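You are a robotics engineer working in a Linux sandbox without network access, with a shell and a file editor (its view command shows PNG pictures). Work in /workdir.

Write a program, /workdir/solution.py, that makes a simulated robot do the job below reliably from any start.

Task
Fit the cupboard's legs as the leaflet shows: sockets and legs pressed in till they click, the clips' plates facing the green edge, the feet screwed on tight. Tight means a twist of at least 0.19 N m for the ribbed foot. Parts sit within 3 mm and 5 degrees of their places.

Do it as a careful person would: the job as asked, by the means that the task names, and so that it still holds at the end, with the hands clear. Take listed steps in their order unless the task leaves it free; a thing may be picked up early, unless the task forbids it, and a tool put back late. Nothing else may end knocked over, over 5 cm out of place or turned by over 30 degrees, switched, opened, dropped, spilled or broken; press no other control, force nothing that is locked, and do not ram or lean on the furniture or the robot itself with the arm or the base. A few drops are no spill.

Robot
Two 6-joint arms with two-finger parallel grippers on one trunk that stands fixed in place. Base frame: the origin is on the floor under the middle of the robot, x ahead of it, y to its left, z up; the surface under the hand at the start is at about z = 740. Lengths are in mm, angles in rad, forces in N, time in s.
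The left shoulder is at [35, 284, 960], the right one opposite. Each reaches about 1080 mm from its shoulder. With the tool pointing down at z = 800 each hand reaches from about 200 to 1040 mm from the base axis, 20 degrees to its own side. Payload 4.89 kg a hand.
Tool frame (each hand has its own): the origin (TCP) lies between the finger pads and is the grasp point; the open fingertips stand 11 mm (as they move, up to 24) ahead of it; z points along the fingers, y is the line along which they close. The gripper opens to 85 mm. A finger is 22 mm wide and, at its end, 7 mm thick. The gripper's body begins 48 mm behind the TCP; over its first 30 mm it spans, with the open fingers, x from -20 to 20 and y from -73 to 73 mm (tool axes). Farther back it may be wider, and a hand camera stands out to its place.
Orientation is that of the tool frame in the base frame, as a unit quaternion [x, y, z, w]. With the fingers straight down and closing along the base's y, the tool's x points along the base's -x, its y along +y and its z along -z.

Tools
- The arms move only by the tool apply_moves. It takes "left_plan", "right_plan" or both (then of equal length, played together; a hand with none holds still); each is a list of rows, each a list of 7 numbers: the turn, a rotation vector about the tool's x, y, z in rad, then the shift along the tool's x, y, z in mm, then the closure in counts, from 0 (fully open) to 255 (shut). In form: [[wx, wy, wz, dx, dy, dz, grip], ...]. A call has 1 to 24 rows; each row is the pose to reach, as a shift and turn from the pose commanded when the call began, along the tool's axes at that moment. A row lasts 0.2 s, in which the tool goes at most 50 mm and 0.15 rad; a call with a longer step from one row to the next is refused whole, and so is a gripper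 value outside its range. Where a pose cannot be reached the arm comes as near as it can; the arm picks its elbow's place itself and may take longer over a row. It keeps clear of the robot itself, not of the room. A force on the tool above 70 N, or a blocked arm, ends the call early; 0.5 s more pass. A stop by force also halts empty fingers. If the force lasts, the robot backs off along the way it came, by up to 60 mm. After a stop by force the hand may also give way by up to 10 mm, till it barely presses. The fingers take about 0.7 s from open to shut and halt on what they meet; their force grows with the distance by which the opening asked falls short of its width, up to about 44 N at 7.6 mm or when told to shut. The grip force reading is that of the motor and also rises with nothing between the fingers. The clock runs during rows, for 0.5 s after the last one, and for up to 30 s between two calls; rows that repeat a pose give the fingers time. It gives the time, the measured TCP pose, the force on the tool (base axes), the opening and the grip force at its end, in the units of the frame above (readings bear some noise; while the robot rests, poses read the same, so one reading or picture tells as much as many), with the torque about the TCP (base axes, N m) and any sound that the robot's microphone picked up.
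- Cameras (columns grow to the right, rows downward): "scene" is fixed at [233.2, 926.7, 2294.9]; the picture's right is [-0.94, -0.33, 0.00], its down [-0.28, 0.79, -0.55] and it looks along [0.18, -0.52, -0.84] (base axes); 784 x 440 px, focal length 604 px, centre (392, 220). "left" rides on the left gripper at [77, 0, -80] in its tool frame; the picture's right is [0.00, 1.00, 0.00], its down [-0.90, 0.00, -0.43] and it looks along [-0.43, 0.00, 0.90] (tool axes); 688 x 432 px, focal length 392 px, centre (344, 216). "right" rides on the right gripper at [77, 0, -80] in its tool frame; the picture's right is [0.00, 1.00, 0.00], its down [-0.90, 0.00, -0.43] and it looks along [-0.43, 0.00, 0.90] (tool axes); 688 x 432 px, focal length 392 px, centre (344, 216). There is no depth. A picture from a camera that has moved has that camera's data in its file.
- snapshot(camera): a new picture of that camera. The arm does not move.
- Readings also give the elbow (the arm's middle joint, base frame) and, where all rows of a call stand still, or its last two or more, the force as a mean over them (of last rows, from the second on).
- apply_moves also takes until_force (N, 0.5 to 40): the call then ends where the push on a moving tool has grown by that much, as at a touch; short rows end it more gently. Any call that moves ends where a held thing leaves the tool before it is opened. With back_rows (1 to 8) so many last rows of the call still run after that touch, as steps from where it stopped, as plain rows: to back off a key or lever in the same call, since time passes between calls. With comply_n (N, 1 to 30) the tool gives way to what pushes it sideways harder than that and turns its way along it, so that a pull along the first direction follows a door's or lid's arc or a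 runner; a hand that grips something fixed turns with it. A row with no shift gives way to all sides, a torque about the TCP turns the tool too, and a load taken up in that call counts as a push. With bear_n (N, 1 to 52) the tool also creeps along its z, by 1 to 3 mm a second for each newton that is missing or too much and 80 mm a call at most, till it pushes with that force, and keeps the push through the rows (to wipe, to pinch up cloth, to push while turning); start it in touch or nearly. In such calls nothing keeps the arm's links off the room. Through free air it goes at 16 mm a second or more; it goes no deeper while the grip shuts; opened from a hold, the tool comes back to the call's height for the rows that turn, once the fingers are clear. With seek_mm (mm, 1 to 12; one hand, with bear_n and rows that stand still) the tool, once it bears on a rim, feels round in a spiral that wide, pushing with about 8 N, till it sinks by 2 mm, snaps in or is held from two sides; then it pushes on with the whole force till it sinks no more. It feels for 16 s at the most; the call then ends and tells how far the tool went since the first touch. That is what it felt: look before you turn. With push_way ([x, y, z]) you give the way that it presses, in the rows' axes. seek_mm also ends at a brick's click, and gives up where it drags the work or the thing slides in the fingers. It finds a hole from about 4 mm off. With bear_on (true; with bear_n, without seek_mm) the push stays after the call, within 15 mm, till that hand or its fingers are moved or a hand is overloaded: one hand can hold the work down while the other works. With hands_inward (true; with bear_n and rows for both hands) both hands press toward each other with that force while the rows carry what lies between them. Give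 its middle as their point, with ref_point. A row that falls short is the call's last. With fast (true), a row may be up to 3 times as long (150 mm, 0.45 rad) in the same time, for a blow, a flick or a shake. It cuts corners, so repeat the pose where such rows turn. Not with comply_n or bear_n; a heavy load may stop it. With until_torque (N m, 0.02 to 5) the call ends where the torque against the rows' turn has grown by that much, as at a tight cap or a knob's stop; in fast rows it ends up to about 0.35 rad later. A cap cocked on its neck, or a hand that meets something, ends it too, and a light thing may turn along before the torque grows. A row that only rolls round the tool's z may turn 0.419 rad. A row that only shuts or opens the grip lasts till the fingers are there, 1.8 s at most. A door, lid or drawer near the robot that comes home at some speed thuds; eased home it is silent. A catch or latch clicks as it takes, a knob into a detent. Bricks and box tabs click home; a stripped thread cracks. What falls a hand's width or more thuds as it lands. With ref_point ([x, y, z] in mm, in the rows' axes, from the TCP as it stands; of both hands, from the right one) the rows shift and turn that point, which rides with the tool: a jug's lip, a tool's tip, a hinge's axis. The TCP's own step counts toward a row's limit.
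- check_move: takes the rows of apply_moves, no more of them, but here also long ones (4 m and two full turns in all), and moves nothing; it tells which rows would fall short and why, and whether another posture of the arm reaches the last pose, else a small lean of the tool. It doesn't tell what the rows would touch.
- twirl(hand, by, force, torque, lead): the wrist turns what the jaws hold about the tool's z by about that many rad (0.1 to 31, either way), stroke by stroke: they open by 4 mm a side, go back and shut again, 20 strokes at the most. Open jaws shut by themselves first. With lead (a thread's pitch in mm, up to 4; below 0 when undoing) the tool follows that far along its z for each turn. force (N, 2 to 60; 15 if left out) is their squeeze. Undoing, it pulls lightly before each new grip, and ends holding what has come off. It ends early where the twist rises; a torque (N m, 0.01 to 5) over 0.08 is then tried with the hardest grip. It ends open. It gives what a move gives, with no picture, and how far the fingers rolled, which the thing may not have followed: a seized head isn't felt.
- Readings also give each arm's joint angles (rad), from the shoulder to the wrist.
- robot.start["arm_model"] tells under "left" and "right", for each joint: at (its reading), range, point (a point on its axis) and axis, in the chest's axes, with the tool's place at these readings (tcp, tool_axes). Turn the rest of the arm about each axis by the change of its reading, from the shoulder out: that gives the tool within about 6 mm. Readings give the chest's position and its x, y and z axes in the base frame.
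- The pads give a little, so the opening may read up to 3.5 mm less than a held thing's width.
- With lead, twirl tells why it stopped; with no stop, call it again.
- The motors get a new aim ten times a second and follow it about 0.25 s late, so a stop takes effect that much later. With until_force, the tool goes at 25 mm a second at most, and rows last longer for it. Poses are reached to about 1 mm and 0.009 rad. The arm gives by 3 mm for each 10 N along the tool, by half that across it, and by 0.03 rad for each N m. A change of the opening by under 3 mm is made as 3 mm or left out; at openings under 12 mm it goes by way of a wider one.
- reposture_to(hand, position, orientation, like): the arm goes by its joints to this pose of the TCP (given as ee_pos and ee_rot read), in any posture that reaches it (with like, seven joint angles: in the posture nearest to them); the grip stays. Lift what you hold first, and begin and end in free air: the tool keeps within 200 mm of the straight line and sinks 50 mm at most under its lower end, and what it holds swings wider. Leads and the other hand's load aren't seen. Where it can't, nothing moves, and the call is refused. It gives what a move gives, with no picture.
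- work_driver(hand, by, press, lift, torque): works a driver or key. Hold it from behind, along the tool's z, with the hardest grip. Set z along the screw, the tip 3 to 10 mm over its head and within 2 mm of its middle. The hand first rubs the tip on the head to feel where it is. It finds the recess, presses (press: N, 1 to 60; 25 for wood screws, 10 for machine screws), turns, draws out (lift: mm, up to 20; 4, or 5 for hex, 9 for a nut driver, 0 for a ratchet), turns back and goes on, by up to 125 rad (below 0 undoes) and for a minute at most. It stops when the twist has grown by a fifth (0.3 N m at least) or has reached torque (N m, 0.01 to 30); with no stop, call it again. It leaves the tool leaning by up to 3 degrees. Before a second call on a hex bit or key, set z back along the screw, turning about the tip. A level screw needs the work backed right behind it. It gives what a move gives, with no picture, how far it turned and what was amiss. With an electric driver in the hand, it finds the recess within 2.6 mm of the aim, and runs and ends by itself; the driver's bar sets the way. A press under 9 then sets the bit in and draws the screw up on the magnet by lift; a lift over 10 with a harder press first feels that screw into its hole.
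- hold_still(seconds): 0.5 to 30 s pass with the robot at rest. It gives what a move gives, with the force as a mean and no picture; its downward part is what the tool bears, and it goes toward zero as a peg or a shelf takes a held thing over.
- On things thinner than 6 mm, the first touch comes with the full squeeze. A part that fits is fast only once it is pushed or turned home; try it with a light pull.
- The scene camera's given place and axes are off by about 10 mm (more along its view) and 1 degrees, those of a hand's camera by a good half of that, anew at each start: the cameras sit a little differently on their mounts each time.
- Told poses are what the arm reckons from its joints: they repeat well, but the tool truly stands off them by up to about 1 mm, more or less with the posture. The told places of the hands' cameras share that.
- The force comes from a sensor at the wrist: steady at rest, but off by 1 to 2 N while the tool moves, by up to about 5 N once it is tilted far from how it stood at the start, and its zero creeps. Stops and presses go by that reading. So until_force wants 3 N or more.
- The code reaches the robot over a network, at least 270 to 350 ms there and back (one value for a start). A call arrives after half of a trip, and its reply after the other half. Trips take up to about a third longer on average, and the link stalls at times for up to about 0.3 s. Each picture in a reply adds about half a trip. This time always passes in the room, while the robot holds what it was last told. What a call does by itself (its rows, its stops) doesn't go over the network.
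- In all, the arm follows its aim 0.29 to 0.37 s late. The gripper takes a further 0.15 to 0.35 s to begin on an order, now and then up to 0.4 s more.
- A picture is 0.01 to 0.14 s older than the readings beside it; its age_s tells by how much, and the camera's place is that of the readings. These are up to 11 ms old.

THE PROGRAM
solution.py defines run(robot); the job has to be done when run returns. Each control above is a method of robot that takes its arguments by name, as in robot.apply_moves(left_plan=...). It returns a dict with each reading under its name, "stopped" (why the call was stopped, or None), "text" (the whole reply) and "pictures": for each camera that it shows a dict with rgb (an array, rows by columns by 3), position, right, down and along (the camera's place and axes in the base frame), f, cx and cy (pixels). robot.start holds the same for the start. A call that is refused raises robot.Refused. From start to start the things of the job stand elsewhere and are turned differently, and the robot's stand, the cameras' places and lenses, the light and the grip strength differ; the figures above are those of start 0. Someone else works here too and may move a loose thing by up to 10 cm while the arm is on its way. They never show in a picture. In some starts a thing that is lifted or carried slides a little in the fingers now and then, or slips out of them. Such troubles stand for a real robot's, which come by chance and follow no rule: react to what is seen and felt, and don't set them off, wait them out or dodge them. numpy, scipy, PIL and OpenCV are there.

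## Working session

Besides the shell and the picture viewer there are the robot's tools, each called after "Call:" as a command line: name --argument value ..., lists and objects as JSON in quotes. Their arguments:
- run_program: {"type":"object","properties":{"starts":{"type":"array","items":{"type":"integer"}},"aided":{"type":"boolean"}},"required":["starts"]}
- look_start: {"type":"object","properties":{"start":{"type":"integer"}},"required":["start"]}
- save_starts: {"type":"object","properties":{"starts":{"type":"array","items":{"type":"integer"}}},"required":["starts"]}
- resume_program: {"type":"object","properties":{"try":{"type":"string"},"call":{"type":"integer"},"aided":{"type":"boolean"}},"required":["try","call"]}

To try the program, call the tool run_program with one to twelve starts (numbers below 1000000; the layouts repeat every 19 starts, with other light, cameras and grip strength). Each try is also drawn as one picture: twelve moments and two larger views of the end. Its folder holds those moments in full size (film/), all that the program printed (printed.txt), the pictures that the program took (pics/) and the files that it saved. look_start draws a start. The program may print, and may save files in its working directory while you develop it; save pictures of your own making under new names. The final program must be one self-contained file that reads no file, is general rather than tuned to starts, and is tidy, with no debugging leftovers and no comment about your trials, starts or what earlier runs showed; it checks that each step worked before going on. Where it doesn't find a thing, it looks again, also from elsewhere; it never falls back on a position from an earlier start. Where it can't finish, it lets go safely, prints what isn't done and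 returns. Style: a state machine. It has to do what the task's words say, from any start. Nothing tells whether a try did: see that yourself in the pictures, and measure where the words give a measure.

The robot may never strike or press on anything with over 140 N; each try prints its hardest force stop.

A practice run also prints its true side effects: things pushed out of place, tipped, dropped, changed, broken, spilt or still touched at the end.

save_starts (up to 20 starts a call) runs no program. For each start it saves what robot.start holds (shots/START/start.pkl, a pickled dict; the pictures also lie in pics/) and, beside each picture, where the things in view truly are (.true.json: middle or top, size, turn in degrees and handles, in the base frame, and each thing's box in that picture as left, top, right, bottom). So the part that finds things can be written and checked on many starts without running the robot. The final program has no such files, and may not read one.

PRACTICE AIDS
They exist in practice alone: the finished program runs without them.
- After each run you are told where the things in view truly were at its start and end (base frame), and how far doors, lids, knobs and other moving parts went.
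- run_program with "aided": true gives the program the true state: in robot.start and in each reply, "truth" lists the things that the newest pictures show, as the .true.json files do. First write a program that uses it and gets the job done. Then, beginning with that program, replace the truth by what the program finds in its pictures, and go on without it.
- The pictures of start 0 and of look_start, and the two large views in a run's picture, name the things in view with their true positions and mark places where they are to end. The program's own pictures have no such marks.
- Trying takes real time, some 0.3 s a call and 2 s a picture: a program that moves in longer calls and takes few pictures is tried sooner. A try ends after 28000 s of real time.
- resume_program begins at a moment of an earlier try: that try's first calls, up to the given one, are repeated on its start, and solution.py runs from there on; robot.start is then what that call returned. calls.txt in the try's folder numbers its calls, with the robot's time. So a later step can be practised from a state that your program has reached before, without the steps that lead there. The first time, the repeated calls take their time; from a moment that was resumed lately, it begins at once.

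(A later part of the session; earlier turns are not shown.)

```bash
cd /workdir; cat src/60_machine.py
```

```text
# --------------------------------------------------------------------------- the state machine

class State(Enum):
    CALIBRATE = auto()      # learn the cameras' mounts and find the board and the leaflet
    SURVEY = auto()         # look the table over for loose parts
    CHOOSE = auto()         # pick the next part, arm and grasp
    APPROACH = auto()       # go near the part and measure it again
    PUSH = auto()           # free a part that lies too close to something
    GRASP = auto()
    CARRY = auto()          # bring the part over its slot, or over a place to put it down
    AIM = auto()            # measure the part in the hand against the slot
    INSERT = auto()
    PUT_DOWN = auto()
    CHECK = auto()          # see how the part sits and what it still needs
    PRESS = auto()
    SET_CLIP = auto()       # turn a clip on its leg and push it down
    SCREW = auto()
    TIGHTEN = auto()
    SEARCH = auto()         # look around the place where a part went missing
    FIND_BOARD = auto()
    RECOVER = auto()
    INSPECT = auto()        # look at the finished work once more
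    FINISH = auto()


SURVEY_SPOTS = ((600, 60), (560, 400), (880, 380), (880, 60))
CALIBRATION_VIEWS = ((330, 0, 0.15), (300, 1.2, -0.3), (300, -1.3, 0.15), (300, -2.3, -0.45))
STIFFNESS = 1.9             # of the arm, in N per mm
THREAD_PITCH = 3.0
TIGHT = 0.27                # N m; well over the 0.19 asked for, and short of the thread's hard stop
HARDEST_PRESS = 56.0
TOLERANCE = 2.5             # mm, of the 3 allowed
MOST_MISSES = 3             # of a slot, before the part is taken afresh
MOST_EFFORTS = 10           # on one slot
MOST_SURVEYS = 4            # for one part
MOST_SETBACKS = 40
MOST_STEPS = 600


class Fitter:
    """Each state is a method that does one step, checks it and names the next state."""

    def __init__(self, robot):
        self.arms = [Arm(robot, side) for side in ("left", "right")]
        self.arm = self.arms[1]
        self.bench = Bench()
        self.way = self.held = self.goal = self.slot = self.seen = None
        self.last_place = None
        self.viewpoints = []
        self.setbacks = self.surveys = self.pushes = self.misses = 0
        self.inspected = False

    def run(self):
        state, steps = State.CALIBRATE, 0
        while state is not State.FINISH and steps < MOST_STEPS and self.setbacks < MOST_SETBACKS:
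            steps += 1
            try:
                state = getattr(self, state.name.lower())()
            except Setback as setback:
                print(f"{state.name.lower()}: {setback}")
                self.setbacks += 1
                state = State.RECOVER
        self.finish()

    # ---- moving and looking

    @property
    def other_arm(self):
        return next(arm for arm in self.arms if arm is not self.arm)

    @property
    def load(self):
        return None if self.held is None else self.held(self.way.part.shape.points)

    def go(self, goal, opening=None):
        """Take a free way to the goal, if need be by way of an upright pose in the open."""
        arm, space = self.arm, self.bench.space()
        route = space.route(arm, goal, self.load)
        if route is None and (detour := space.route(arm, arm.hub, self.load)):
            arm.follow(detour)
            route = space.route(arm, goal, self.load)
        if route is None:
            raise Setback(f"no free way for the {arm.side} arm")
        arm.follow(route, opening)

    def use(self, arm):
        """Work with this arm; the other one goes to its rest."""
        if arm is not self.arm:
            self.go(self.arm.rest_pose)
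            self.arm = arm
        if arm.level:
            self.bench.board = flat(*self.bench.board.p[:2], arm.level, self.bench.board.yaw)

    def look_at(self, target, distance, yaws=CIRCLE[::2], pitches=(0.3, 0, -0.25, -0.45)):
        """A picture of the target from a fresh side, or None if the arm can't get there."""
        if self.held is None:
            self.arm.set_fingers(OPEN)
        route = best_viewpoint(self.bench.space(), self.arm, np.asarray(target, float), distance,
                               yaws, pitches, self.viewpoints, self.load)
        if route is None:
            return None
        self.arm.follow(route)
        view = self.arm.look()
        self.viewpoints.append(view.camera.p)
        return view

    def overview(self):
        """Pictures of this arm's half of the table."""
        yaws = CIRCLE[::2] if self.surveys else (0,)
        views = [self.look_at((x, self.arm.sign * y, TABLE_Z), 480, yaws, (0, -0.25)) for x, y in SURVEY_SPOTS]
        return [view for view in views if view]

    def look_for_leaflet(self, board):
        """Look over the board toward the back of the table; gives the picture that shows the leaflet, or None."""
        for side in (0, 1, -1):
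            view = self.look_at(board.p + (360, 150 * side, 190), 560, [0.2 * side], (0.5, 0.6))
            if view and (leaflet := find_leaflet(view, board)):
                self.bench.leaflet = leaflet
                return view
        return None

    def look_closely(self, arm, wanted):
        """Measure a loose part afresh from near by."""
        bench, self.last_place = self.bench, wanted.middle
        self.use(arm)
        for _ in range(2):
            view = self.look_at(wanted.middle, 240, pitches=(0, -0.25, -0.45))
            seen = [part for part in (bench.observe(view, wanted.kind) if view else [])
                    if part.kind == wanted.kind and apart(part.middle, wanted.middle) < 130]
            if seen:
                part = min(seen, key=lambda part: apart(part.middle, wanted.middle))
                bench.loose = [other for other in bench.loose if not other.overlaps(part)] + [part]
                return part
        bench.loose = [part for part in bench.loose if part is not wanted]
        raise Setback(f"a {wanted.kind} is not where it was")

    def over_slot(self):
        """The tool pose from which this arm presses or turns the part in the present slot."""
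        pose = work_pose(self.bench, self.arm, self.slot)
        if pose is None:
            raise Setback(f"the {self.arm.side} arm can't get over the {self.slot.kind}")
        return pose

    def holds_part(self):
        return self.held is not None and abs(self.arm.gap - self.way.width) < 5

    def let_go(self, height):
        self.arm.set_fingers(self.way.width + RELEASE)
        self.held = None
        self.arm.lift(height)

    def measure_held(self, view):
        """Find out how the part sits in the fingers; gives how far that differs from what was thought."""
        if not self.holds_part():
            raise Setback(f"the {self.way.part.kind} has left the fingers")
        fit = fit_held(view, self.way.part.kind, self.held)
        if fit.score < 0.35:
            raise Setback(f"the {self.way.part.kind} is not seen in the fingers")
        before, self.held = self.load, view.tool.inv() @ fit.pose
        return np.linalg.norm(self.load - before, axis=1).max()

    # ---- states that find things

    def calibrate(self):
        bench = self.bench
        for arm in self.arms:
            if arm.level:
                continue
            self.use(arm)
            views = self.overview()
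            board = bench.board or find_board(views, TABLE_Z + BOARD_THICKNESS)
            if board is None:
                self.surveys += 1
                raise Setback("the board is not in sight")
            ahead = self.look_for_leaflet(board)
            twist = 0.3 * np.sin(self.surveys)      # so that a second effort sees it from other sides
            views += filter(None, [self.look_at(board.p, distance, [arm.sign * (yaw + twist)], [pitch])
                                   for distance, yaw, pitch in CALIBRATION_VIEWS])
            result = calibrate_camera(views, board)
            if result is None:
                self.surveys += 1
                raise Setback("the board's holes don't add up")
            arm.mount, bench.board = result
            arm.level = bench.board.p[2]
            if ahead:
                ahead.mount = arm.mount
                bench.leaflet = find_leaflet(ahead, bench.board) or bench.leaflet
            for view in views:
                bench.observe(view)
        bench.mark_footprint()
        return State.CHOOSE

    def survey(self):
        kind = self.bench.due()[0].kind
        self.surveys += 1
        if self.surveys > MOST_SURVEYS:
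            print(f"no {kind} can be found or taken")
            return State.FINISH
        for arm in (self.arm, self.other_arm):
            self.use(arm)
            for view in self.overview():
                self.bench.observe(view, kind if self.surveys > 1 else None)
        return State.CHOOSE

    def search(self):
        bench, kind = self.bench, self.bench.due()[0].kind
        for distance in (300, 400, 300, 400):
            view = self.look_at((*self.last_place[:2], bench.table), distance)
            if view:
                bench.observe(view, kind)
            if len(bench.wanted()) >= sum(not slot.filled for slot in bench.due()):
                break
        return State.CHOOSE

    def find_board(self):
        bench = self.bench
        views = list(filter(None, [self.look_at(bench.board.p, 450) for _ in range(2)]))
        board = find_board(views, bench.board.p[2])
        if board is None:
            raise Setback("the board is not in sight")
        bench.board = board
        if not all([bench.track_board(view, corner) for view in views for corner in CORNERS]):
            raise Setback("the board can't be measured")
        return State.CARRY if self.held else State.CHOOSE

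    # ---- states that fetch a part

    def choose(self):
        bench = self.bench
        due = bench.due()
        if not due:
            return State.FINISH if self.inspected else State.INSPECT
        self.slot = next((slot for slot in due if slot.filled), None)
        if self.slot:
            return State.CHECK
        parts = bench.wanted()
        ways = [way for part in parts for arm in self.arms if (way := direct_grasp(bench, arm, part))]
        self.way = min(ways, key=lambda way: way.cost + 0.7 * (way.arm is not self.arm) - way.part.score, default=None)
        for part in parts:
            if part.fallen or self.way is None:
                self.way = stopover_grasp(bench, self.arms, self.arms, part) or self.way
        if self.way:
            return State.APPROACH
        return State.PUSH if parts and self.pushes <= 2 * self.surveys + 1 else State.SURVEY

    def approach(self):
        bench, arm = self.bench, self.way.arm
        part = self.look_closely(arm, self.way.part)
        self.way = direct_grasp(bench, arm, part) or stopover_grasp(bench, [arm], self.arms, part)
        return State.GRASP if self.way else State.CHOOSE

    def push(self):
        bench = self.bench
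        self.pushes += 1
        part = bench.wanted()[0]
        plan = best_push(bench, self.arms, part)
        part = self.look_closely(plan[0] if plan else self.arms[int(part.middle[1] < 0)], part)
        plan = best_push(bench, [self.arm], part)
        if plan is None or stopover_grasp(bench, self.arms, self.arms, part):
            return State.CHOOSE
        arm, start, end = plan
        self.go(start.raised(PUSH_HOVER), 0)
        arm.set_fingers(0)
        if not arm.feel(start, 6):
            arm.feel(end, 10)
            arm.draw_back(arm.aim.moved(4 * unit(start.p - end.p)))
        arm.lift(PUSH_HOVER)
        bench.loose.remove(part)
        return State.SEARCH

    def grasp(self):
        arm, way = self.arm, self.way
        self.bench.failed_grasps.append(way.tool)
        self.go(way.standoff(), way.opening)
        if arm.feel(way.tool, 8):
            arm.draw_back(way.standoff())
            raise Setback(f"the fingers met something beside the {way.part.kind}")
        arm.set_fingers(0)
        if abs(arm.gap - way.width) > 3.5:
            arm.set_fingers(way.opening)
            arm.draw_back(way.standoff())
            raise Setback(f"the fingers did not close on the {way.part.kind}")
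        self.bench.failed_grasps.pop()
        self.bench.loose.remove(way.part)
        self.held, self.misses = way.held, 0
        arm.follow(line(arm.aim, way.tool.raised(30)))
        return State.CARRY

    def carry(self):
        bench, way = self.bench, self.way
        if not self.holds_part():
            raise Setback(f"the {way.part.kind} has left the fingers")
        self.goal = best_slot(bench, way, self.held) if self.misses < MOST_MISSES else None
        if self.goal:
            self.go((bench.board @ self.goal.pose @ self.held.inv()).raised(RECIPES[way.part.kind].hover))
            return State.AIM
        self.goal = best_stopover(bench, self.arms, way, self.held) or best_stopover(bench, [], way, self.held)
        if self.goal is None:
            self.goal = Goal(None, way.part.pose, 0)
        self.go((self.goal.pose @ self.held.inv()).raised(STOPOVER_HOVER))
        return State.PUT_DOWN

    def put_down(self):
        goal = self.goal
        self.arm.feel((goal.pose @ self.held.inv()).raised(-8), 4)
        self.let_go(60)
        self.bench.loose.append(Part(self.way.part.kind, goal.pose, 2.0))
        return State.CHOOSE

    # ---- states that fit a part

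    def aim(self):
        bench, part = self.bench, self.way.part
        view = self.arm.look()
        was = bench.board(self.goal.slot.corner)
        slid = self.measure_held(view)
        if not bench.track_board(view, self.goal.slot.corner, [(part.shape, view.tool @ self.held)]):
            return State.FIND_BOARD
        return State.CARRY if slid > 6 or apart(was, bench.board(self.goal.slot.corner)) > 6 else State.INSERT

    def insert(self):
        arm, self.slot = self.arm, self.goal.slot
        recipe = RECIPES[self.slot.kind]
        home = self.bench.board @ self.goal.pose @ self.held.inv()
        arm.clicked = False
        if not arm.feel(home.raised(recipe.entry + 8), 8):
            arm.feel(home.raised(-3 - recipe.push / STIFFNESS), recipe.push)
        if self.holds_part() and recipe.caught < arm.pose.p[2] - home.p[2] < recipe.entry + 5:
            arm.seek(recipe.push)
        height = arm.pose.p[2] - home.p[2]
        if not self.holds_part():
            raise Setback(f"the {self.slot.kind} has left the fingers")
        if height > recipe.caught:
            print(f"the {self.slot.kind} stopped {height:.0f} mm short of its place")
            self.misses += 1
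            arm.lift(recipe.hover - height)
            return State.CARRY
        self.slot.filled, self.slot.fast = True, arm.clicked and self.slot.kind != "foot"
        self.let_go(max(recipe.hover, 60))
        self.viewpoints = []
        return State.CHECK

    def check(self):
        bench, slot = self.bench, self.slot
        shape, place = SHAPES[slot.kind], bench.board(slot.home.p)
        self.last_place = place
        yaws = CIRCLE[::2]
        if slot.kind == "clip":
            yaws = bench.board.yaw + np.pi / 2 + np.linspace(-1, 1, 7)
        elif not work_pose(bench, self.arm, slot) and work_pose(bench, self.other_arm, slot):
            self.use(self.other_arm)
        for _ in range(3):
            view = self.look_at(place + EZ * shape.middle[2], 230, yaws, (0.3, 0, -0.15))
            if view is None:
                self.use(self.other_arm)
                continue
            if not bench.track_board(view, slot.corner):
                return State.FIND_BOARD
            self.seen = bench.measure_slot(view, slot)
            if self.seen:
                break
        else:
            slot.empty()
            raise Setback(f"the {slot.kind} is not in its place")
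        return self.judge(slot)

    def judge(self, slot):
        """The next state for a part that was just seen in its slot."""
        offset, height = np.linalg.norm(self.seen.p[:2]), self.seen.p[2]
        high = height > TOLERANCE
        slot.efforts += 1
        if slot.efforts > MOST_EFFORTS:
            print(f"a {slot.kind} does not go home")
            return State.FINISH
        if slot.kind == "socket" and (height > RECIPES["socket"].caught or high and slot.efforts > 3):
            slot.empty()
            raise Setback("the socket stands beside its holes")
        if slot.kind in ("socket", "leg") and (high or not slot.fast):
            return State.PRESS
        turned = abs(self.seen.yaw) > np.radians(3 if slot.efforts < 4 else 4)
        if slot.kind == "clip" and (height > 2 * TOLERANCE or turned):
            return State.SET_CLIP
        if slot.kind == "foot" and (high or not slot.fast):
            return State.SCREW if high else State.TIGHTEN
        if max(offset, abs(height)) > TOLERANCE:
            return State.CHECK
        slot.done, self.viewpoints, self.surveys, self.pushes = True, [], 0, 0
        return State.CHOOSE

    def press(self):
        arm, slot = self.arm, self.slot
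        home = self.over_slot()
        self.go(home.raised(RECIPES[slot.kind].loose + 22))
        arm.set_fingers(WORK_FINGERS[slot.kind][1])
        arm.clicked, unloaded = False, arm.force[2]
        if not arm.feel(home.raised(-6), 5):
            raise Setback(f"the fingers did not meet the {slot.kind}")
        touch, push = arm.aim, 0
        if arm.pose.p[2] - home.p[2] > RECIPES[slot.kind].caught:
            slot.empty()
            raise Setback(f"the {slot.kind} stands too high to be pressed in")
        for _ in range(16):
            stopped = arm.play([arm.aim.raised(-5 if push < 35 else -3)] * 3)
            push = arm.force[2] - unloaded
            if stopped or arm.clicked or push > HARDEST_PRESS:
                break
        slot.fast |= arm.clicked or push > HARDEST_PRESS
        arm.draw_back(touch.raised(30))
        return State.CHECK

    def set_clip(self):
        bench, slot = self.bench, self.slot
        home = bench.board @ slot.home
        clip = Part("clip", home @ flat(0, 0, max(self.seen.p[2], 1.5), self.seen.yaw))
        way = next(iter(grasps(bench, self.arms, clip, slot)), None)
        if way is None:
            raise Setback("the clip can't be reached")
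        self.use(way.arm)
        arm = self.arm
        bench.failed_grasps.append(way.tool)    # so that a second effort goes another way
        self.go(way.standoff(), way.opening)
        if arm.feel(way.tool, 8):
            arm.draw_back(way.standoff())
            raise Setback("the fingers met something beside the clip")
        arm.set_fingers(0)
        left = self.seen.yaw - np.clip(self.seen.yaw, -0.5, 0.5)
        arm.feel(home @ Pose(rot(EZ * left)) @ way.held.inv(), 15)
        arm.set_fingers(way.opening)
        way.tool = arm.aim
        arm.draw_back(way.standoff())
        return State.CHECK

    def around_foot(self):
        """Bring the open fingers around the foot's flange; gives that pose."""
        tool = self.over_slot().raised(self.seen.p[2])
        self.arm.set_fingers(72)
        self.go(tool.raised(25))
        if self.arm.feel(tool, 8):
            raise Setback("the fingers met something beside the foot")
        return tool

    def screw(self):
        tool = self.around_foot()
        for _ in range(3):
            if self.arm.twirl(12, THREAD_PITCH):
                break
        self.arm.roll_to(tool.raised(25))
        return State.CHECK

    def tighten(self):
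        arm = self.arm
        self.around_foot()
        untwisted = arm.twist
        arm.set_fingers(0)
        for _ in range(30):
            twist = arm.twist - untwisted
            if twist > TIGHT:
                self.slot.fast = True
                break
            arm.play([arm.aim @ Pose(rot(EZ * (0.12 if twist < TIGHT - 0.1 else 0.05)))] * 3)
        arm.set_fingers(72)
        arm.lift(30)
        return State.CHECK

    # ---- states that put things right and end the job

    def recover(self):
        arm = self.arm
        if not all(arm.level for arm in self.arms):
            return State.CALIBRATE
        if self.holds_part():
            self.misses += 2
            arm.lift(30 if arm.aim.p[2] < self.bench.table + 250 else 0)
            return State.CARRY
        if self.held:
            self.last_place, self.held = (arm.pose @ self.held).p, None
            for slot in self.bench.due():
                slot.filled |= apart(self.last_place, self.bench.board(slot.corner)) < 20   # it may have dropped in
        arm.set_fingers(min(arm.gap + RELEASE, OPEN))
        arm.lift(60)
        return State.SEARCH if self.bench.due() and self.last_place is not None else State.CHOOSE

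    def inspect(self):
        self.inspected = True
        for slot in self.bench.slots:
            if slot.kind == "clip":
                slot.done, slot.efforts = False, 0
        return State.CHOOSE

    def finish(self):
        try:
            if self.holds_part():
                height = self.arm.aim(self.load)[:, 2].min() - self.bench.table
                self.arm.feel(self.arm.aim.raised(-height - 8), 4)
                self.let_go(60)
            self.go(self.arm.hub.raised(80))
        except Setback as setback:
            print(f"finish: {setback}")
        left = [slot.kind for slot in self.bench.slots if not slot.done]
        print("not done: " + ", ".join(left) if left else "all parts are fitted")


def run(robot):
    Fitter(robot).run()
```

```bash
cd /workdir; cat src/40_bench.py; cat src/10_geometry.py
```

```text
# ----------------------------------------------------------------------------------- the bench

@dataclass
class Grip:
    """A stretch of a part that the fingers can hold."""
    width: float
    pinch: tuple        # the point between the fingertips
    turns: int = 24     # at how many turns about the part's axis, counted from its y


@dataclass
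class Recipe:
    """How one kind of part is held and fitted. Heights are along its axis."""
    corners: tuple      # the corners that take one
    grips: tuple        # the usual grip, then those for a fallen part
    seat: float         # its height above the board when it is home
    entry: float        # how far above home it first meets its counterpart
    loose: float        # how far above home it stands when it is merely set in
    hover: float        # how far above home it is held for aiming
    turns: int          # at how many turns about its axis it may be set in
    push: float         # the force with which it is set in

    @property
    def caught(self):
        """From how far above home on it has missed its counterpart."""
        return self.loose + min(9, (self.entry - self.loose) / 2)


# In the leaflet's order.
RECIPES = {"socket": Recipe((0, 1, 2, 3), (Grip(42.8, (0, 0, 17)), Grip(55.6, (0, 0, 2.4), 4)),
                            seat=0, entry=11, loose=6, hover=50, turns=4, push=28),
           "leg": Recipe((0, 1, 2, 3), (Grip(34, (0, 0, 58)),),
                         seat=5, entry=23, loose=4, hover=45, turns=24, push=14),
           "clip": Recipe((2, 3), (Grip(42, (0, 0, 14)), Grip(54.8, (0, -6.5, 10.2), 2)),
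                          seat=28, entry=87.5, loose=0, hover=112, turns=1, push=9),
           "foot": Recipe((0, 1, 2, 3), (Grip(55.5, (0, 0, 40)), Grip(40.2, (0, 0, 14))),
                          seat=85.7, entry=30, loose=9, hover=70, turns=12, push=6)}


@dataclass(eq=False)
class Slot:
    """The place of one part on the board."""
    kind: str
    corner: np.ndarray
    filled: bool = False        # a part stands in it
    fast: bool = False          # that part has clicked or is screwed tight
    done: bool = False          # it was seen to sit right
    efforts: int = 0

    @property
    def home(self):
        return Pose(p=self.corner + EZ * RECIPES[self.kind].seat)

    def empty(self):
        self.filled, self.fast, self.done, self.efforts = False, False, False, 0


LEG_SHOULDER = 57.0     # how far above its home a clip can hang on the leg
BOARD_LEEWAY = (2, 2, 0.2, 0.0005, 0.0005, 0.004)


class Bench:
    """What is known of the board, of the parts on and around it, and of the leaflet."""

    def __init__(self):
        self.board = self.leaflet = None
        self.loose = []
        self.footprint = None       # outline of the part of the table that is known to bear things
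        self.failed_grasps = []     # tool poses
        self.slots = [Slot(kind, CORNERS[k]) for kind, recipe in RECIPES.items() for k in recipe.corners]

    @property
    def table(self):
        return self.board.p[2] - BOARD_THICKNESS

    def due(self):
        """The slots that are left of the leaflet's present step."""
        left = [slot for slot in self.slots if not slot.done]
        return [slot for slot in left if slot.kind == left[0].kind]

    def wanted(self):
        """The loose parts for that step, the one longest out of sight first."""
        return [part for part in self.loose if part.kind == self.due()[0].kind]

    def standing(self, slot):
        """The shape and the pose of the part in a slot."""
        height = 0 if slot.fast or slot.done else RECIPES[slot.kind].loose
        return SHAPES[slot.kind], (self.board @ slot.home).raised(height)

    def built(self, without=None):
        """The parts that stand in their slots."""
        return [self.standing(slot) for slot in self.slots if slot.filled and slot is not without]

    def space(self, without=None):
        things = [(LEAFLET, self.leaflet)] if self.leaflet else []
        if self.board is None:
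            return Space(things, TABLE_Z + 60)
        things += [(BOARD, self.board)] + self.built(without)
        things += [(part.shape, part.pose) for part in self.loose if part is not without]
        return Space(things, self.table)

    def mark_footprint(self):
        """A table's top is convex, so it reaches at least around all that lies on it."""
        points = list(self.board(BOARD.points))
        points += [part.middle for part in self.loose if part.score > 1.45 and not part.fallen]
        self.footprint = cv2.convexHull(np.float32(points)[:, :2].copy())

    def inland(self, place):
        """How far a place lies inside the footprint."""
        return cv2.pointPolygonTest(self.footprint, (float(place[0]), float(place[1])), True)

    def may_lie_at(self, place):
        """Whether a place is on the table and not under the leaflet."""
        if self.leaflet:
            x, y, _ = flat(*self.leaflet.p, self.leaflet.yaw).inv()(place)
            if abs(x) < 215 and y > 5:
                return False
        return WORKTOP.distance(np.array([*place[:2], TABLE_Z - 0.5])) < 0

    def observe(self, view, may_lean=None):
        """Bring the list of loose parts up to date with a picture; gives those that it shows."""
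        finder = Finder(view, self, may_lean)
        seen = []
        for part in finder.parts():
            same = [old for old in self.loose if old.overlaps(part)]
            if all(part.merit > old.merit - 0.1 or finder.is_gone(old) for old in same):
                self.loose = [old for old in self.loose if old not in same] + [part]
            seen.append(part)
        self.loose = [part for part in self.loose if part in seen or not finder.is_gone(part)]
        return seen

    def track_board(self, view, corner, blockers=()):
        """Fit the board afresh around one of its corners; gives whether it was found there."""
        shape, blockers = BOARD, [*blockers, *((part.shape, part.pose) for part in self.loose)]
        for slot in self.slots:
            if slot.filled and slot.done and slot.kind in ("socket", "leg"):
                shape = shape.plus(SHAPES[slot.kind], slot.home.p)
            elif slot.filled:
                blockers.append(self.standing(slot))
        for search, slack in ((2, 1), (12, 6)):
            fit = fit_edges(view, shape, self.board, np.multiply(BOARD_LEEWAY, (slack, slack, 1, 1, 1, slack)),
                            search=search, blockers=blockers, around=(self.board(corner), 170))
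            if fit.score > 0.55:
                x, y, _ = fit.pose(corner) - rot(EZ * fit.pose.yaw) @ corner
                self.board = flat(x, y, self.board.p[2], fit.pose.yaw)
                return True
        return False

    def measure_slot(self, view, slot):
        """The pose of a slot's part relative to its home, or None if the picture doesn't show it there."""
        home, blockers = self.board @ slot.home, self.built(without=slot)
        leeway = (0.7, 0.7, 4, 0.01, 0.01, 0.1 if slot.kind == "clip" else 0.01)
        near = [Pose(p=EZ * height) for height in np.arange(0, RECIPES[slot.kind].caught, 2)]
        far = []
        if slot.kind == "clip":
            near = [flat(0, 0, 0, turn) for turn in np.linspace(-0.4, 0.4, 9)]
            far = [turn.raised(height) for turn in spins(48) for height in (0, LEG_SHOULDER)]
        for starts, least in ((near, 0.65), (near + far, 0.4)):
            fits = [fit_edges(view, SHAPES[slot.kind], home @ start, leeway, blockers=blockers) for start in starts]
            best = max(fits, key=lambda fit: fit.score)
            if best.score > least:
                return home.inv() @ best.pose
        return None
"""Fit a cupboard's legs in the leaflet's order: sockets, legs, plinth clips, feet.

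The hand cameras are calibrated on the holes in the cupboard's base. Parts are found by colour
and measured by fitting their edges. A state machine then fetches, fits and checks them one by
one. Lengths are in mm, angles in rad, forces in N.
"""
import copy
import itertools
import re
from dataclasses import dataclass
from enum import Enum, auto

import cv2
import numpy as np
from scipy.optimize import least_squares
from scipy.spatial.transform import Rotation

EX, EY, EZ = np.eye(3)
SIGNS = list(itertools.product((-1, 1), repeat=2))


# ------------------------------------------------------------------------------------ geometry

def rot(vector):
    return Rotation.from_rotvec(vector).as_matrix()


def rotvec(matrix):
    return Rotation.from_matrix(matrix).as_rotvec()


def unit(v):
    return v / np.maximum(np.linalg.norm(v, axis=-1, keepdims=True), 1e-9)


def heading(v):
    return np.arctan2(v[1], v[0])


def wrap(angle, period=2 * np.pi):
    return (angle + period / 2) % period - period / 2


def tilt(turn):
    """How far a turn takes z from the vertical."""
    return np.arccos(np.clip(turn[2, 2], -1, 1))


def apart(a, b):
    """Distance of two points as seen from above."""
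    return float(np.hypot(a[0] - b[0], a[1] - b[1]))


class Pose:
    """A rigid placement; calling it carries points from its own frame to the outer one."""

    def __init__(self, R=np.eye(3), p=(0, 0, 0)):
        self.R, self.p = np.asarray(R, float), np.array(p, float)

    def __matmul__(self, other):
        return Pose(self.R @ other.R, self(other.p))

    def __call__(self, points):
        return np.asarray(points, float) @ self.R.T + self.p

    def inv(self):
        return Pose(self.R.T, -self.R.T @ self.p)

    def moved(self, shift=(0, 0, 0), turn=(0, 0, 0)):
        return Pose(rot(turn) @ self.R, self.p + shift)

    def raised(self, height):
        return Pose(self.R, self.p + EZ * height)

    @property
    def axis(self):
        return self.R[:, 2]

    @property
    def yaw(self):
        return heading(self.R[:, 0])


def flat(x, y, z, yaw=0.0):
    return Pose(rot(EZ * yaw), (x, y, z))


def spins(count):
    """Evenly spaced turns about z."""
    return [Pose(rot(EZ * 2 * np.pi * k / count)) for k in range(count)]


def tool_axes(yaw, pitch=0.0):
    """Fingers down with a level closing line; a positive pitch lowers the camera's side."""
    return rot(EZ * yaw) @ rot(-EY * pitch) @ np.diag([-1.0, 1.0, -1.0])


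class Shape:
    """A union of tubes along z (x, y, radius, bore, z0, z1) and boxes (low, high corner).

    Rings (x, y, radius, z) are circles that show on its surface.
    """

    def __init__(self, tubes=(), boxes=(), rings=()):
        self.tubes, self.rings = list(tubes), list(rings)
        self.boxes = [np.sort(np.array(box, float), axis=0) for box in boxes]
        around = np.linspace(0, 2 * np.pi, 20, endpoint=False)
        self.hulls = [np.array([(x + r * np.cos(a), y + r * np.sin(a), z) for a in around for z in (z0, z1)])
                      for x, y, r, _, z0, z1 in self.tubes]
        self.hulls += [np.array(list(itertools.product(*box.T))) for box in self.boxes]
        self.points = np.vstack(self.hulls)
        self.skin = self.edges(EX * 1e3, spacing=8)[0]
        self.middle = (self.points.min(0) + self.points.max(0)) / 2
        self.size = np.linalg.norm(self.points - self.middle, axis=1).max()

    def plus(self, other, at):
        x, y, z = at
        return Shape(self.tubes + [(a + x, b + y, r, bore, z0 + z, z1 + z) for a, b, r, bore, z0, z1 in other.tubes],
                     self.boxes + [box + at for box in other.boxes],
                     self.rings + [(a + x, b + y, r, c + z) for a, b, r, c in other.rings])

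    def distance(self, points):
        """Signed distance of points from the outside of the shape."""
        beyond = [np.stack([np.hypot(points[..., 0] - x, points[..., 1] - y) - r,
                            np.maximum(z0 - points[..., 2], points[..., 2] - z1)], -1)
                  for x, y, r, _, z0, z1 in self.tubes]
        beyond += [np.maximum(low - points, points - high) for low, high in self.boxes]
        return np.min([np.linalg.norm(np.maximum(d, 0), axis=-1) + np.minimum(d.max(-1), 0) for d in beyond], axis=0)

    def hides(self, points, eye, grown=-0.25):
        """Which points the shape, grown by so much, hides from the eye."""
        ray = eye - points
        ray[np.abs(ray) < 1e-9] = 1e-9
        hidden = np.zeros(len(points), bool)

        def within(x, y, r):
            off = points[:, :2] - (x, y)
            a, b = (ray[:, :2] ** 2).sum(1), (off * ray[:, :2]).sum(1)
            root = np.sqrt(np.maximum(b * b - a * ((off * off).sum(1) - r * r), 0))
            return (-b - root) / a, (-b + root) / a

        for x, y, r, bore, z0, z1 in self.tubes:
            enter, leave = within(x, y, r + grown)
            ends = (np.array([[z0 - grown], [z1 + grown]]) - points[:, 2]) / ray[:, 2]
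            enter, leave = np.maximum(enter, ends.min(0)).clip(0), np.minimum(leave, ends.max(0)).clip(None, 1)
            hit = enter < leave
            if bore:
                first, last = within(x, y, bore - grown)
                hit &= (enter < first) | (leave > last)
            hidden |= hit
        for low, high in self.boxes:
            a, b = (low - grown - points) / ray, (high + grown - points) / ray
            hidden |= np.minimum(a, b).max(1).clip(0) < np.maximum(a, b).min(1).clip(None, 1)
        return hidden

    def edges(self, eye, spacing=2.5):
        """Points on the edges and outlines as seen from the eye, with their tangents."""
        points, tangents = [], []

        def circle(x, y, r, z):
            a = np.linspace(0, 2 * np.pi, max(20, int(2 * np.pi * r / spacing)), endpoint=False)
            points.append(np.c_[x + r * np.cos(a), y + r * np.sin(a), np.full(len(a), z)])
            tangents.append(np.c_[-np.sin(a), np.cos(a), 0 * a])

        def line(start, way):
            n = int(np.linalg.norm(way) / spacing)
            points.append(start + np.arange(1, n)[:, None] / max(n, 1) * way)
            tangents.append(np.tile(unit(way), (max(n - 1, 0), 1)))

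        for x, y, r, bore, z0, z1 in self.tubes:
            for radius, z in itertools.product((r, bore) if bore else (r,), (z0, z1)):
                circle(x, y, radius, z)
            spread = np.arccos(min(1, r / max(apart(eye, (x, y)), 1e-6)))
            for a in heading(eye[:2] - (x, y)) + np.array([-spread, spread]):
                line(np.array([x + r * np.cos(a), y + r * np.sin(a), z0]), EZ * (z1 - z0))
        for ring in self.rings:
            circle(*ring)
        for box, k, i, j in itertools.product(self.boxes, range(3), (0, 1), (0, 1)):
            start = box[np.roll((0, i, j), k), range(3)]
            line(start, np.eye(3)[k] * (box[1, k] - box[0, k]))
        return np.vstack(points), np.vstack(tangents)


# -------------------------------------------------------------------------- the things at hand

TABLE_Z = 740.0
WORKTOP = Shape(boxes=[((280, -750, TABLE_Z - 1), (1150, 750, TABLE_Z))])    # where things are looked for
BOARD_THICKNESS = 18.0

# The board's frame lies on its upper face amid the holes, with the green edge toward -y.
CORNERS = [np.array([130.0 * sx, 80.0 * sy, 0]) for sy in (1, -1) for sx in (-1, 1)]
PEGS = [np.array([19.0 * sx, 19.0 * sy, 0]) for sx, sy in SIGNS]
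HOLES = np.array([corner + peg for corner in CORNERS for peg in PEGS])
BOARD = Shape(boxes=[((-182, -140, -18), (182, 130, 0)), ((-182, -151.6, -18), (182, -140, 0))],
              rings=[(x, y, 4.55, 0) for x, y, _ in HOLES])

# The leaflet's frame lies in the middle of its lower edge, with y up its leaning face.
LEAFLET = Shape(boxes=[((-210, 0, -2), (210, 302, 0))])
LEAFLET_LEAN = rot(EX * 1.075)

# Each part's frame is as it is fitted: z up its axis from the face that it sits on.
SOCKET = Shape(tubes=[(0, 0, 21.3, 17.4, 4.2, 27.7)] + [(x, y, 3.9, 0, -10.5, 0.6) for x, y, _ in PEGS],
               boxes=[((-27.8, -27.8, 0.6), (27.8, 27.8, 4.2))])
LEG = Shape(tubes=[(0, 0, 16.9, 0, 0, 80.2), (0, 0, 15.2, 0, 80.2, 107.5), (0, 0, 13, 0, 107.5, 110)])
CLIP = Shape(tubes=[(0, 0, 20.9, 17.5, 0.4, 20)],
             boxes=[((-23.7, -33.9, 0.4), (23.7, -30, 20)), ((-8, -30, 0.4), (8, -19, 20))])
FOOT = Shape(tubes=[(0, 0, 20.1, 0, 0.6, 36.1), (0, 0, 27.9, 0, 36.1, 45)],
             rings=[(0, 0, 15.9, 46.2), (0, 0, 22, 46.2)])
SHAPES = {"socket": SOCKET, "leg": LEG, "clip": CLIP, "foot": FOOT}

# The other poses in which a part looks the same.
TWINS = {"socket": spins(4), "leg": spins(2), "foot": spins(2), "clip": [Pose(), Pose(rot(EY * np.pi), 20.4 * EZ)]}


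def tipped(degrees):
    return rot(EY * np.radians(degrees))


# The ways in which a part can lie on a level surface, its usual one first.
RESTS = {"socket": [tipped(0), tipped(105.5), tipped(180)],
         "leg": [tipped(90), tipped(0)],
         "clip": [tipped(0), tipped(90) @ rot(-EZ * 0.091), rot(EX * np.pi / 2)],
         "foot": [tipped(0), tipped(77.6), tipped(180)]}

# The hand's camera in the tool's frame, as it is meant to sit: x to the picture's right, y down it.
MOUNT = Pose(rot(-EY * np.arctan2(0.4304, 0.9026)) @ rot(EZ * np.pi / 2), (76.7, 0, -80.1))


def fingertip(gap):
    """How far the fingertips stand ahead of the tool's origin at this opening."""
    return np.sqrt(57.15 ** 2 - (gap / 2 - 5.1) ** 2) - 32.2


def finger_shape(gap):
    """The fingers and their links in the tool's frame, as far as the hand's camera sees them."""
    y, tip = gap / 2, fingertip(gap)
    return Shape(boxes=[((-x, side * y0, z0), (x, side * y1, z1)) for side in (-1, 1) for x, y0, y1, z0, z1 in (
        (11, y, y + 7, tip - 39, tip), (8, y + 7, y + 14, tip - 39, tip - 12),
        (18, y, y + 12, tip - 56, tip - 42), (14, y + 6, y + 22, tip - 60, tip - 41))])


def hand_balls(gap):
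    """Balls (x, y, z, radius) that fill the hand with its camera, in the tool's frame."""
    y, tip = gap / 2, fingertip(gap)
    finger = [(x, y + 3.5, tip - 4, 4) for x in (-7, 7)] + [(x, y + 6, tip - z, 7) for x in (-5, 5) for z in (15, 27)]
    finger += [(x, y + 12, tip - 44, 13) for x in (-6, 6)] + [(x, 8, -52, 7) for x in (-17, 17)]
    finger += [(0, y / 2 + 34, -48, 19), (0, 54, -75, 20), (0, 14, -71, 22)]
    balls = [(x, side * y, z, r) for x, y, z, r in finger for side in (-1, 1)]
    balls += [(0, 0, z, r) for z, r in ((-120, 41), (-150, 42), (-185, 42), (-220, 45), (-255, 48))]
    return np.array(balls + [(81, 0, -96, 22), (55, 0, -113, 12), (-41, 0, -99, 24)], float)


@dataclass(eq=False)
class Part:
    kind: str
    pose: Pose
    score: float = 0.0          # how well the picture bore it out
    detail: float = 0.0         # that picture's pixels per mm

    def __post_init__(self):
        if self.kind == "clip" and self.pose.axis[2] < 0:
            self.pose = self.pose @ TWINS["clip"][1]

    @property
    def shape(self):
        return SHAPES[self.kind]

    @property
    def middle(self):
        return self.pose(self.shape.middle)

    @property
    def fallen(self):
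        return abs(tilt(self.pose.R) - tilt(RESTS[self.kind][0])) > 0.12

    @property
    def next_rest(self):
        """How it is best put down: in its usual way, or on its side if that is too far to turn it in one go."""
        usual, sideways = RESTS[self.kind][:2]
        return sideways if tilt(self.pose.R) - tilt(usual) > 2.1 else usual

    @property
    def merit(self):
        return self.score + 0.2 * self.detail

    def overlaps(self, other):
        """Whether the two take up the same room, so that only one of them can be real."""
        return (apart(self.middle, other.middle) < 33
                or self.shape.distance((self.pose.inv() @ other.pose)(other.shape.skin)).min() < -8)
```

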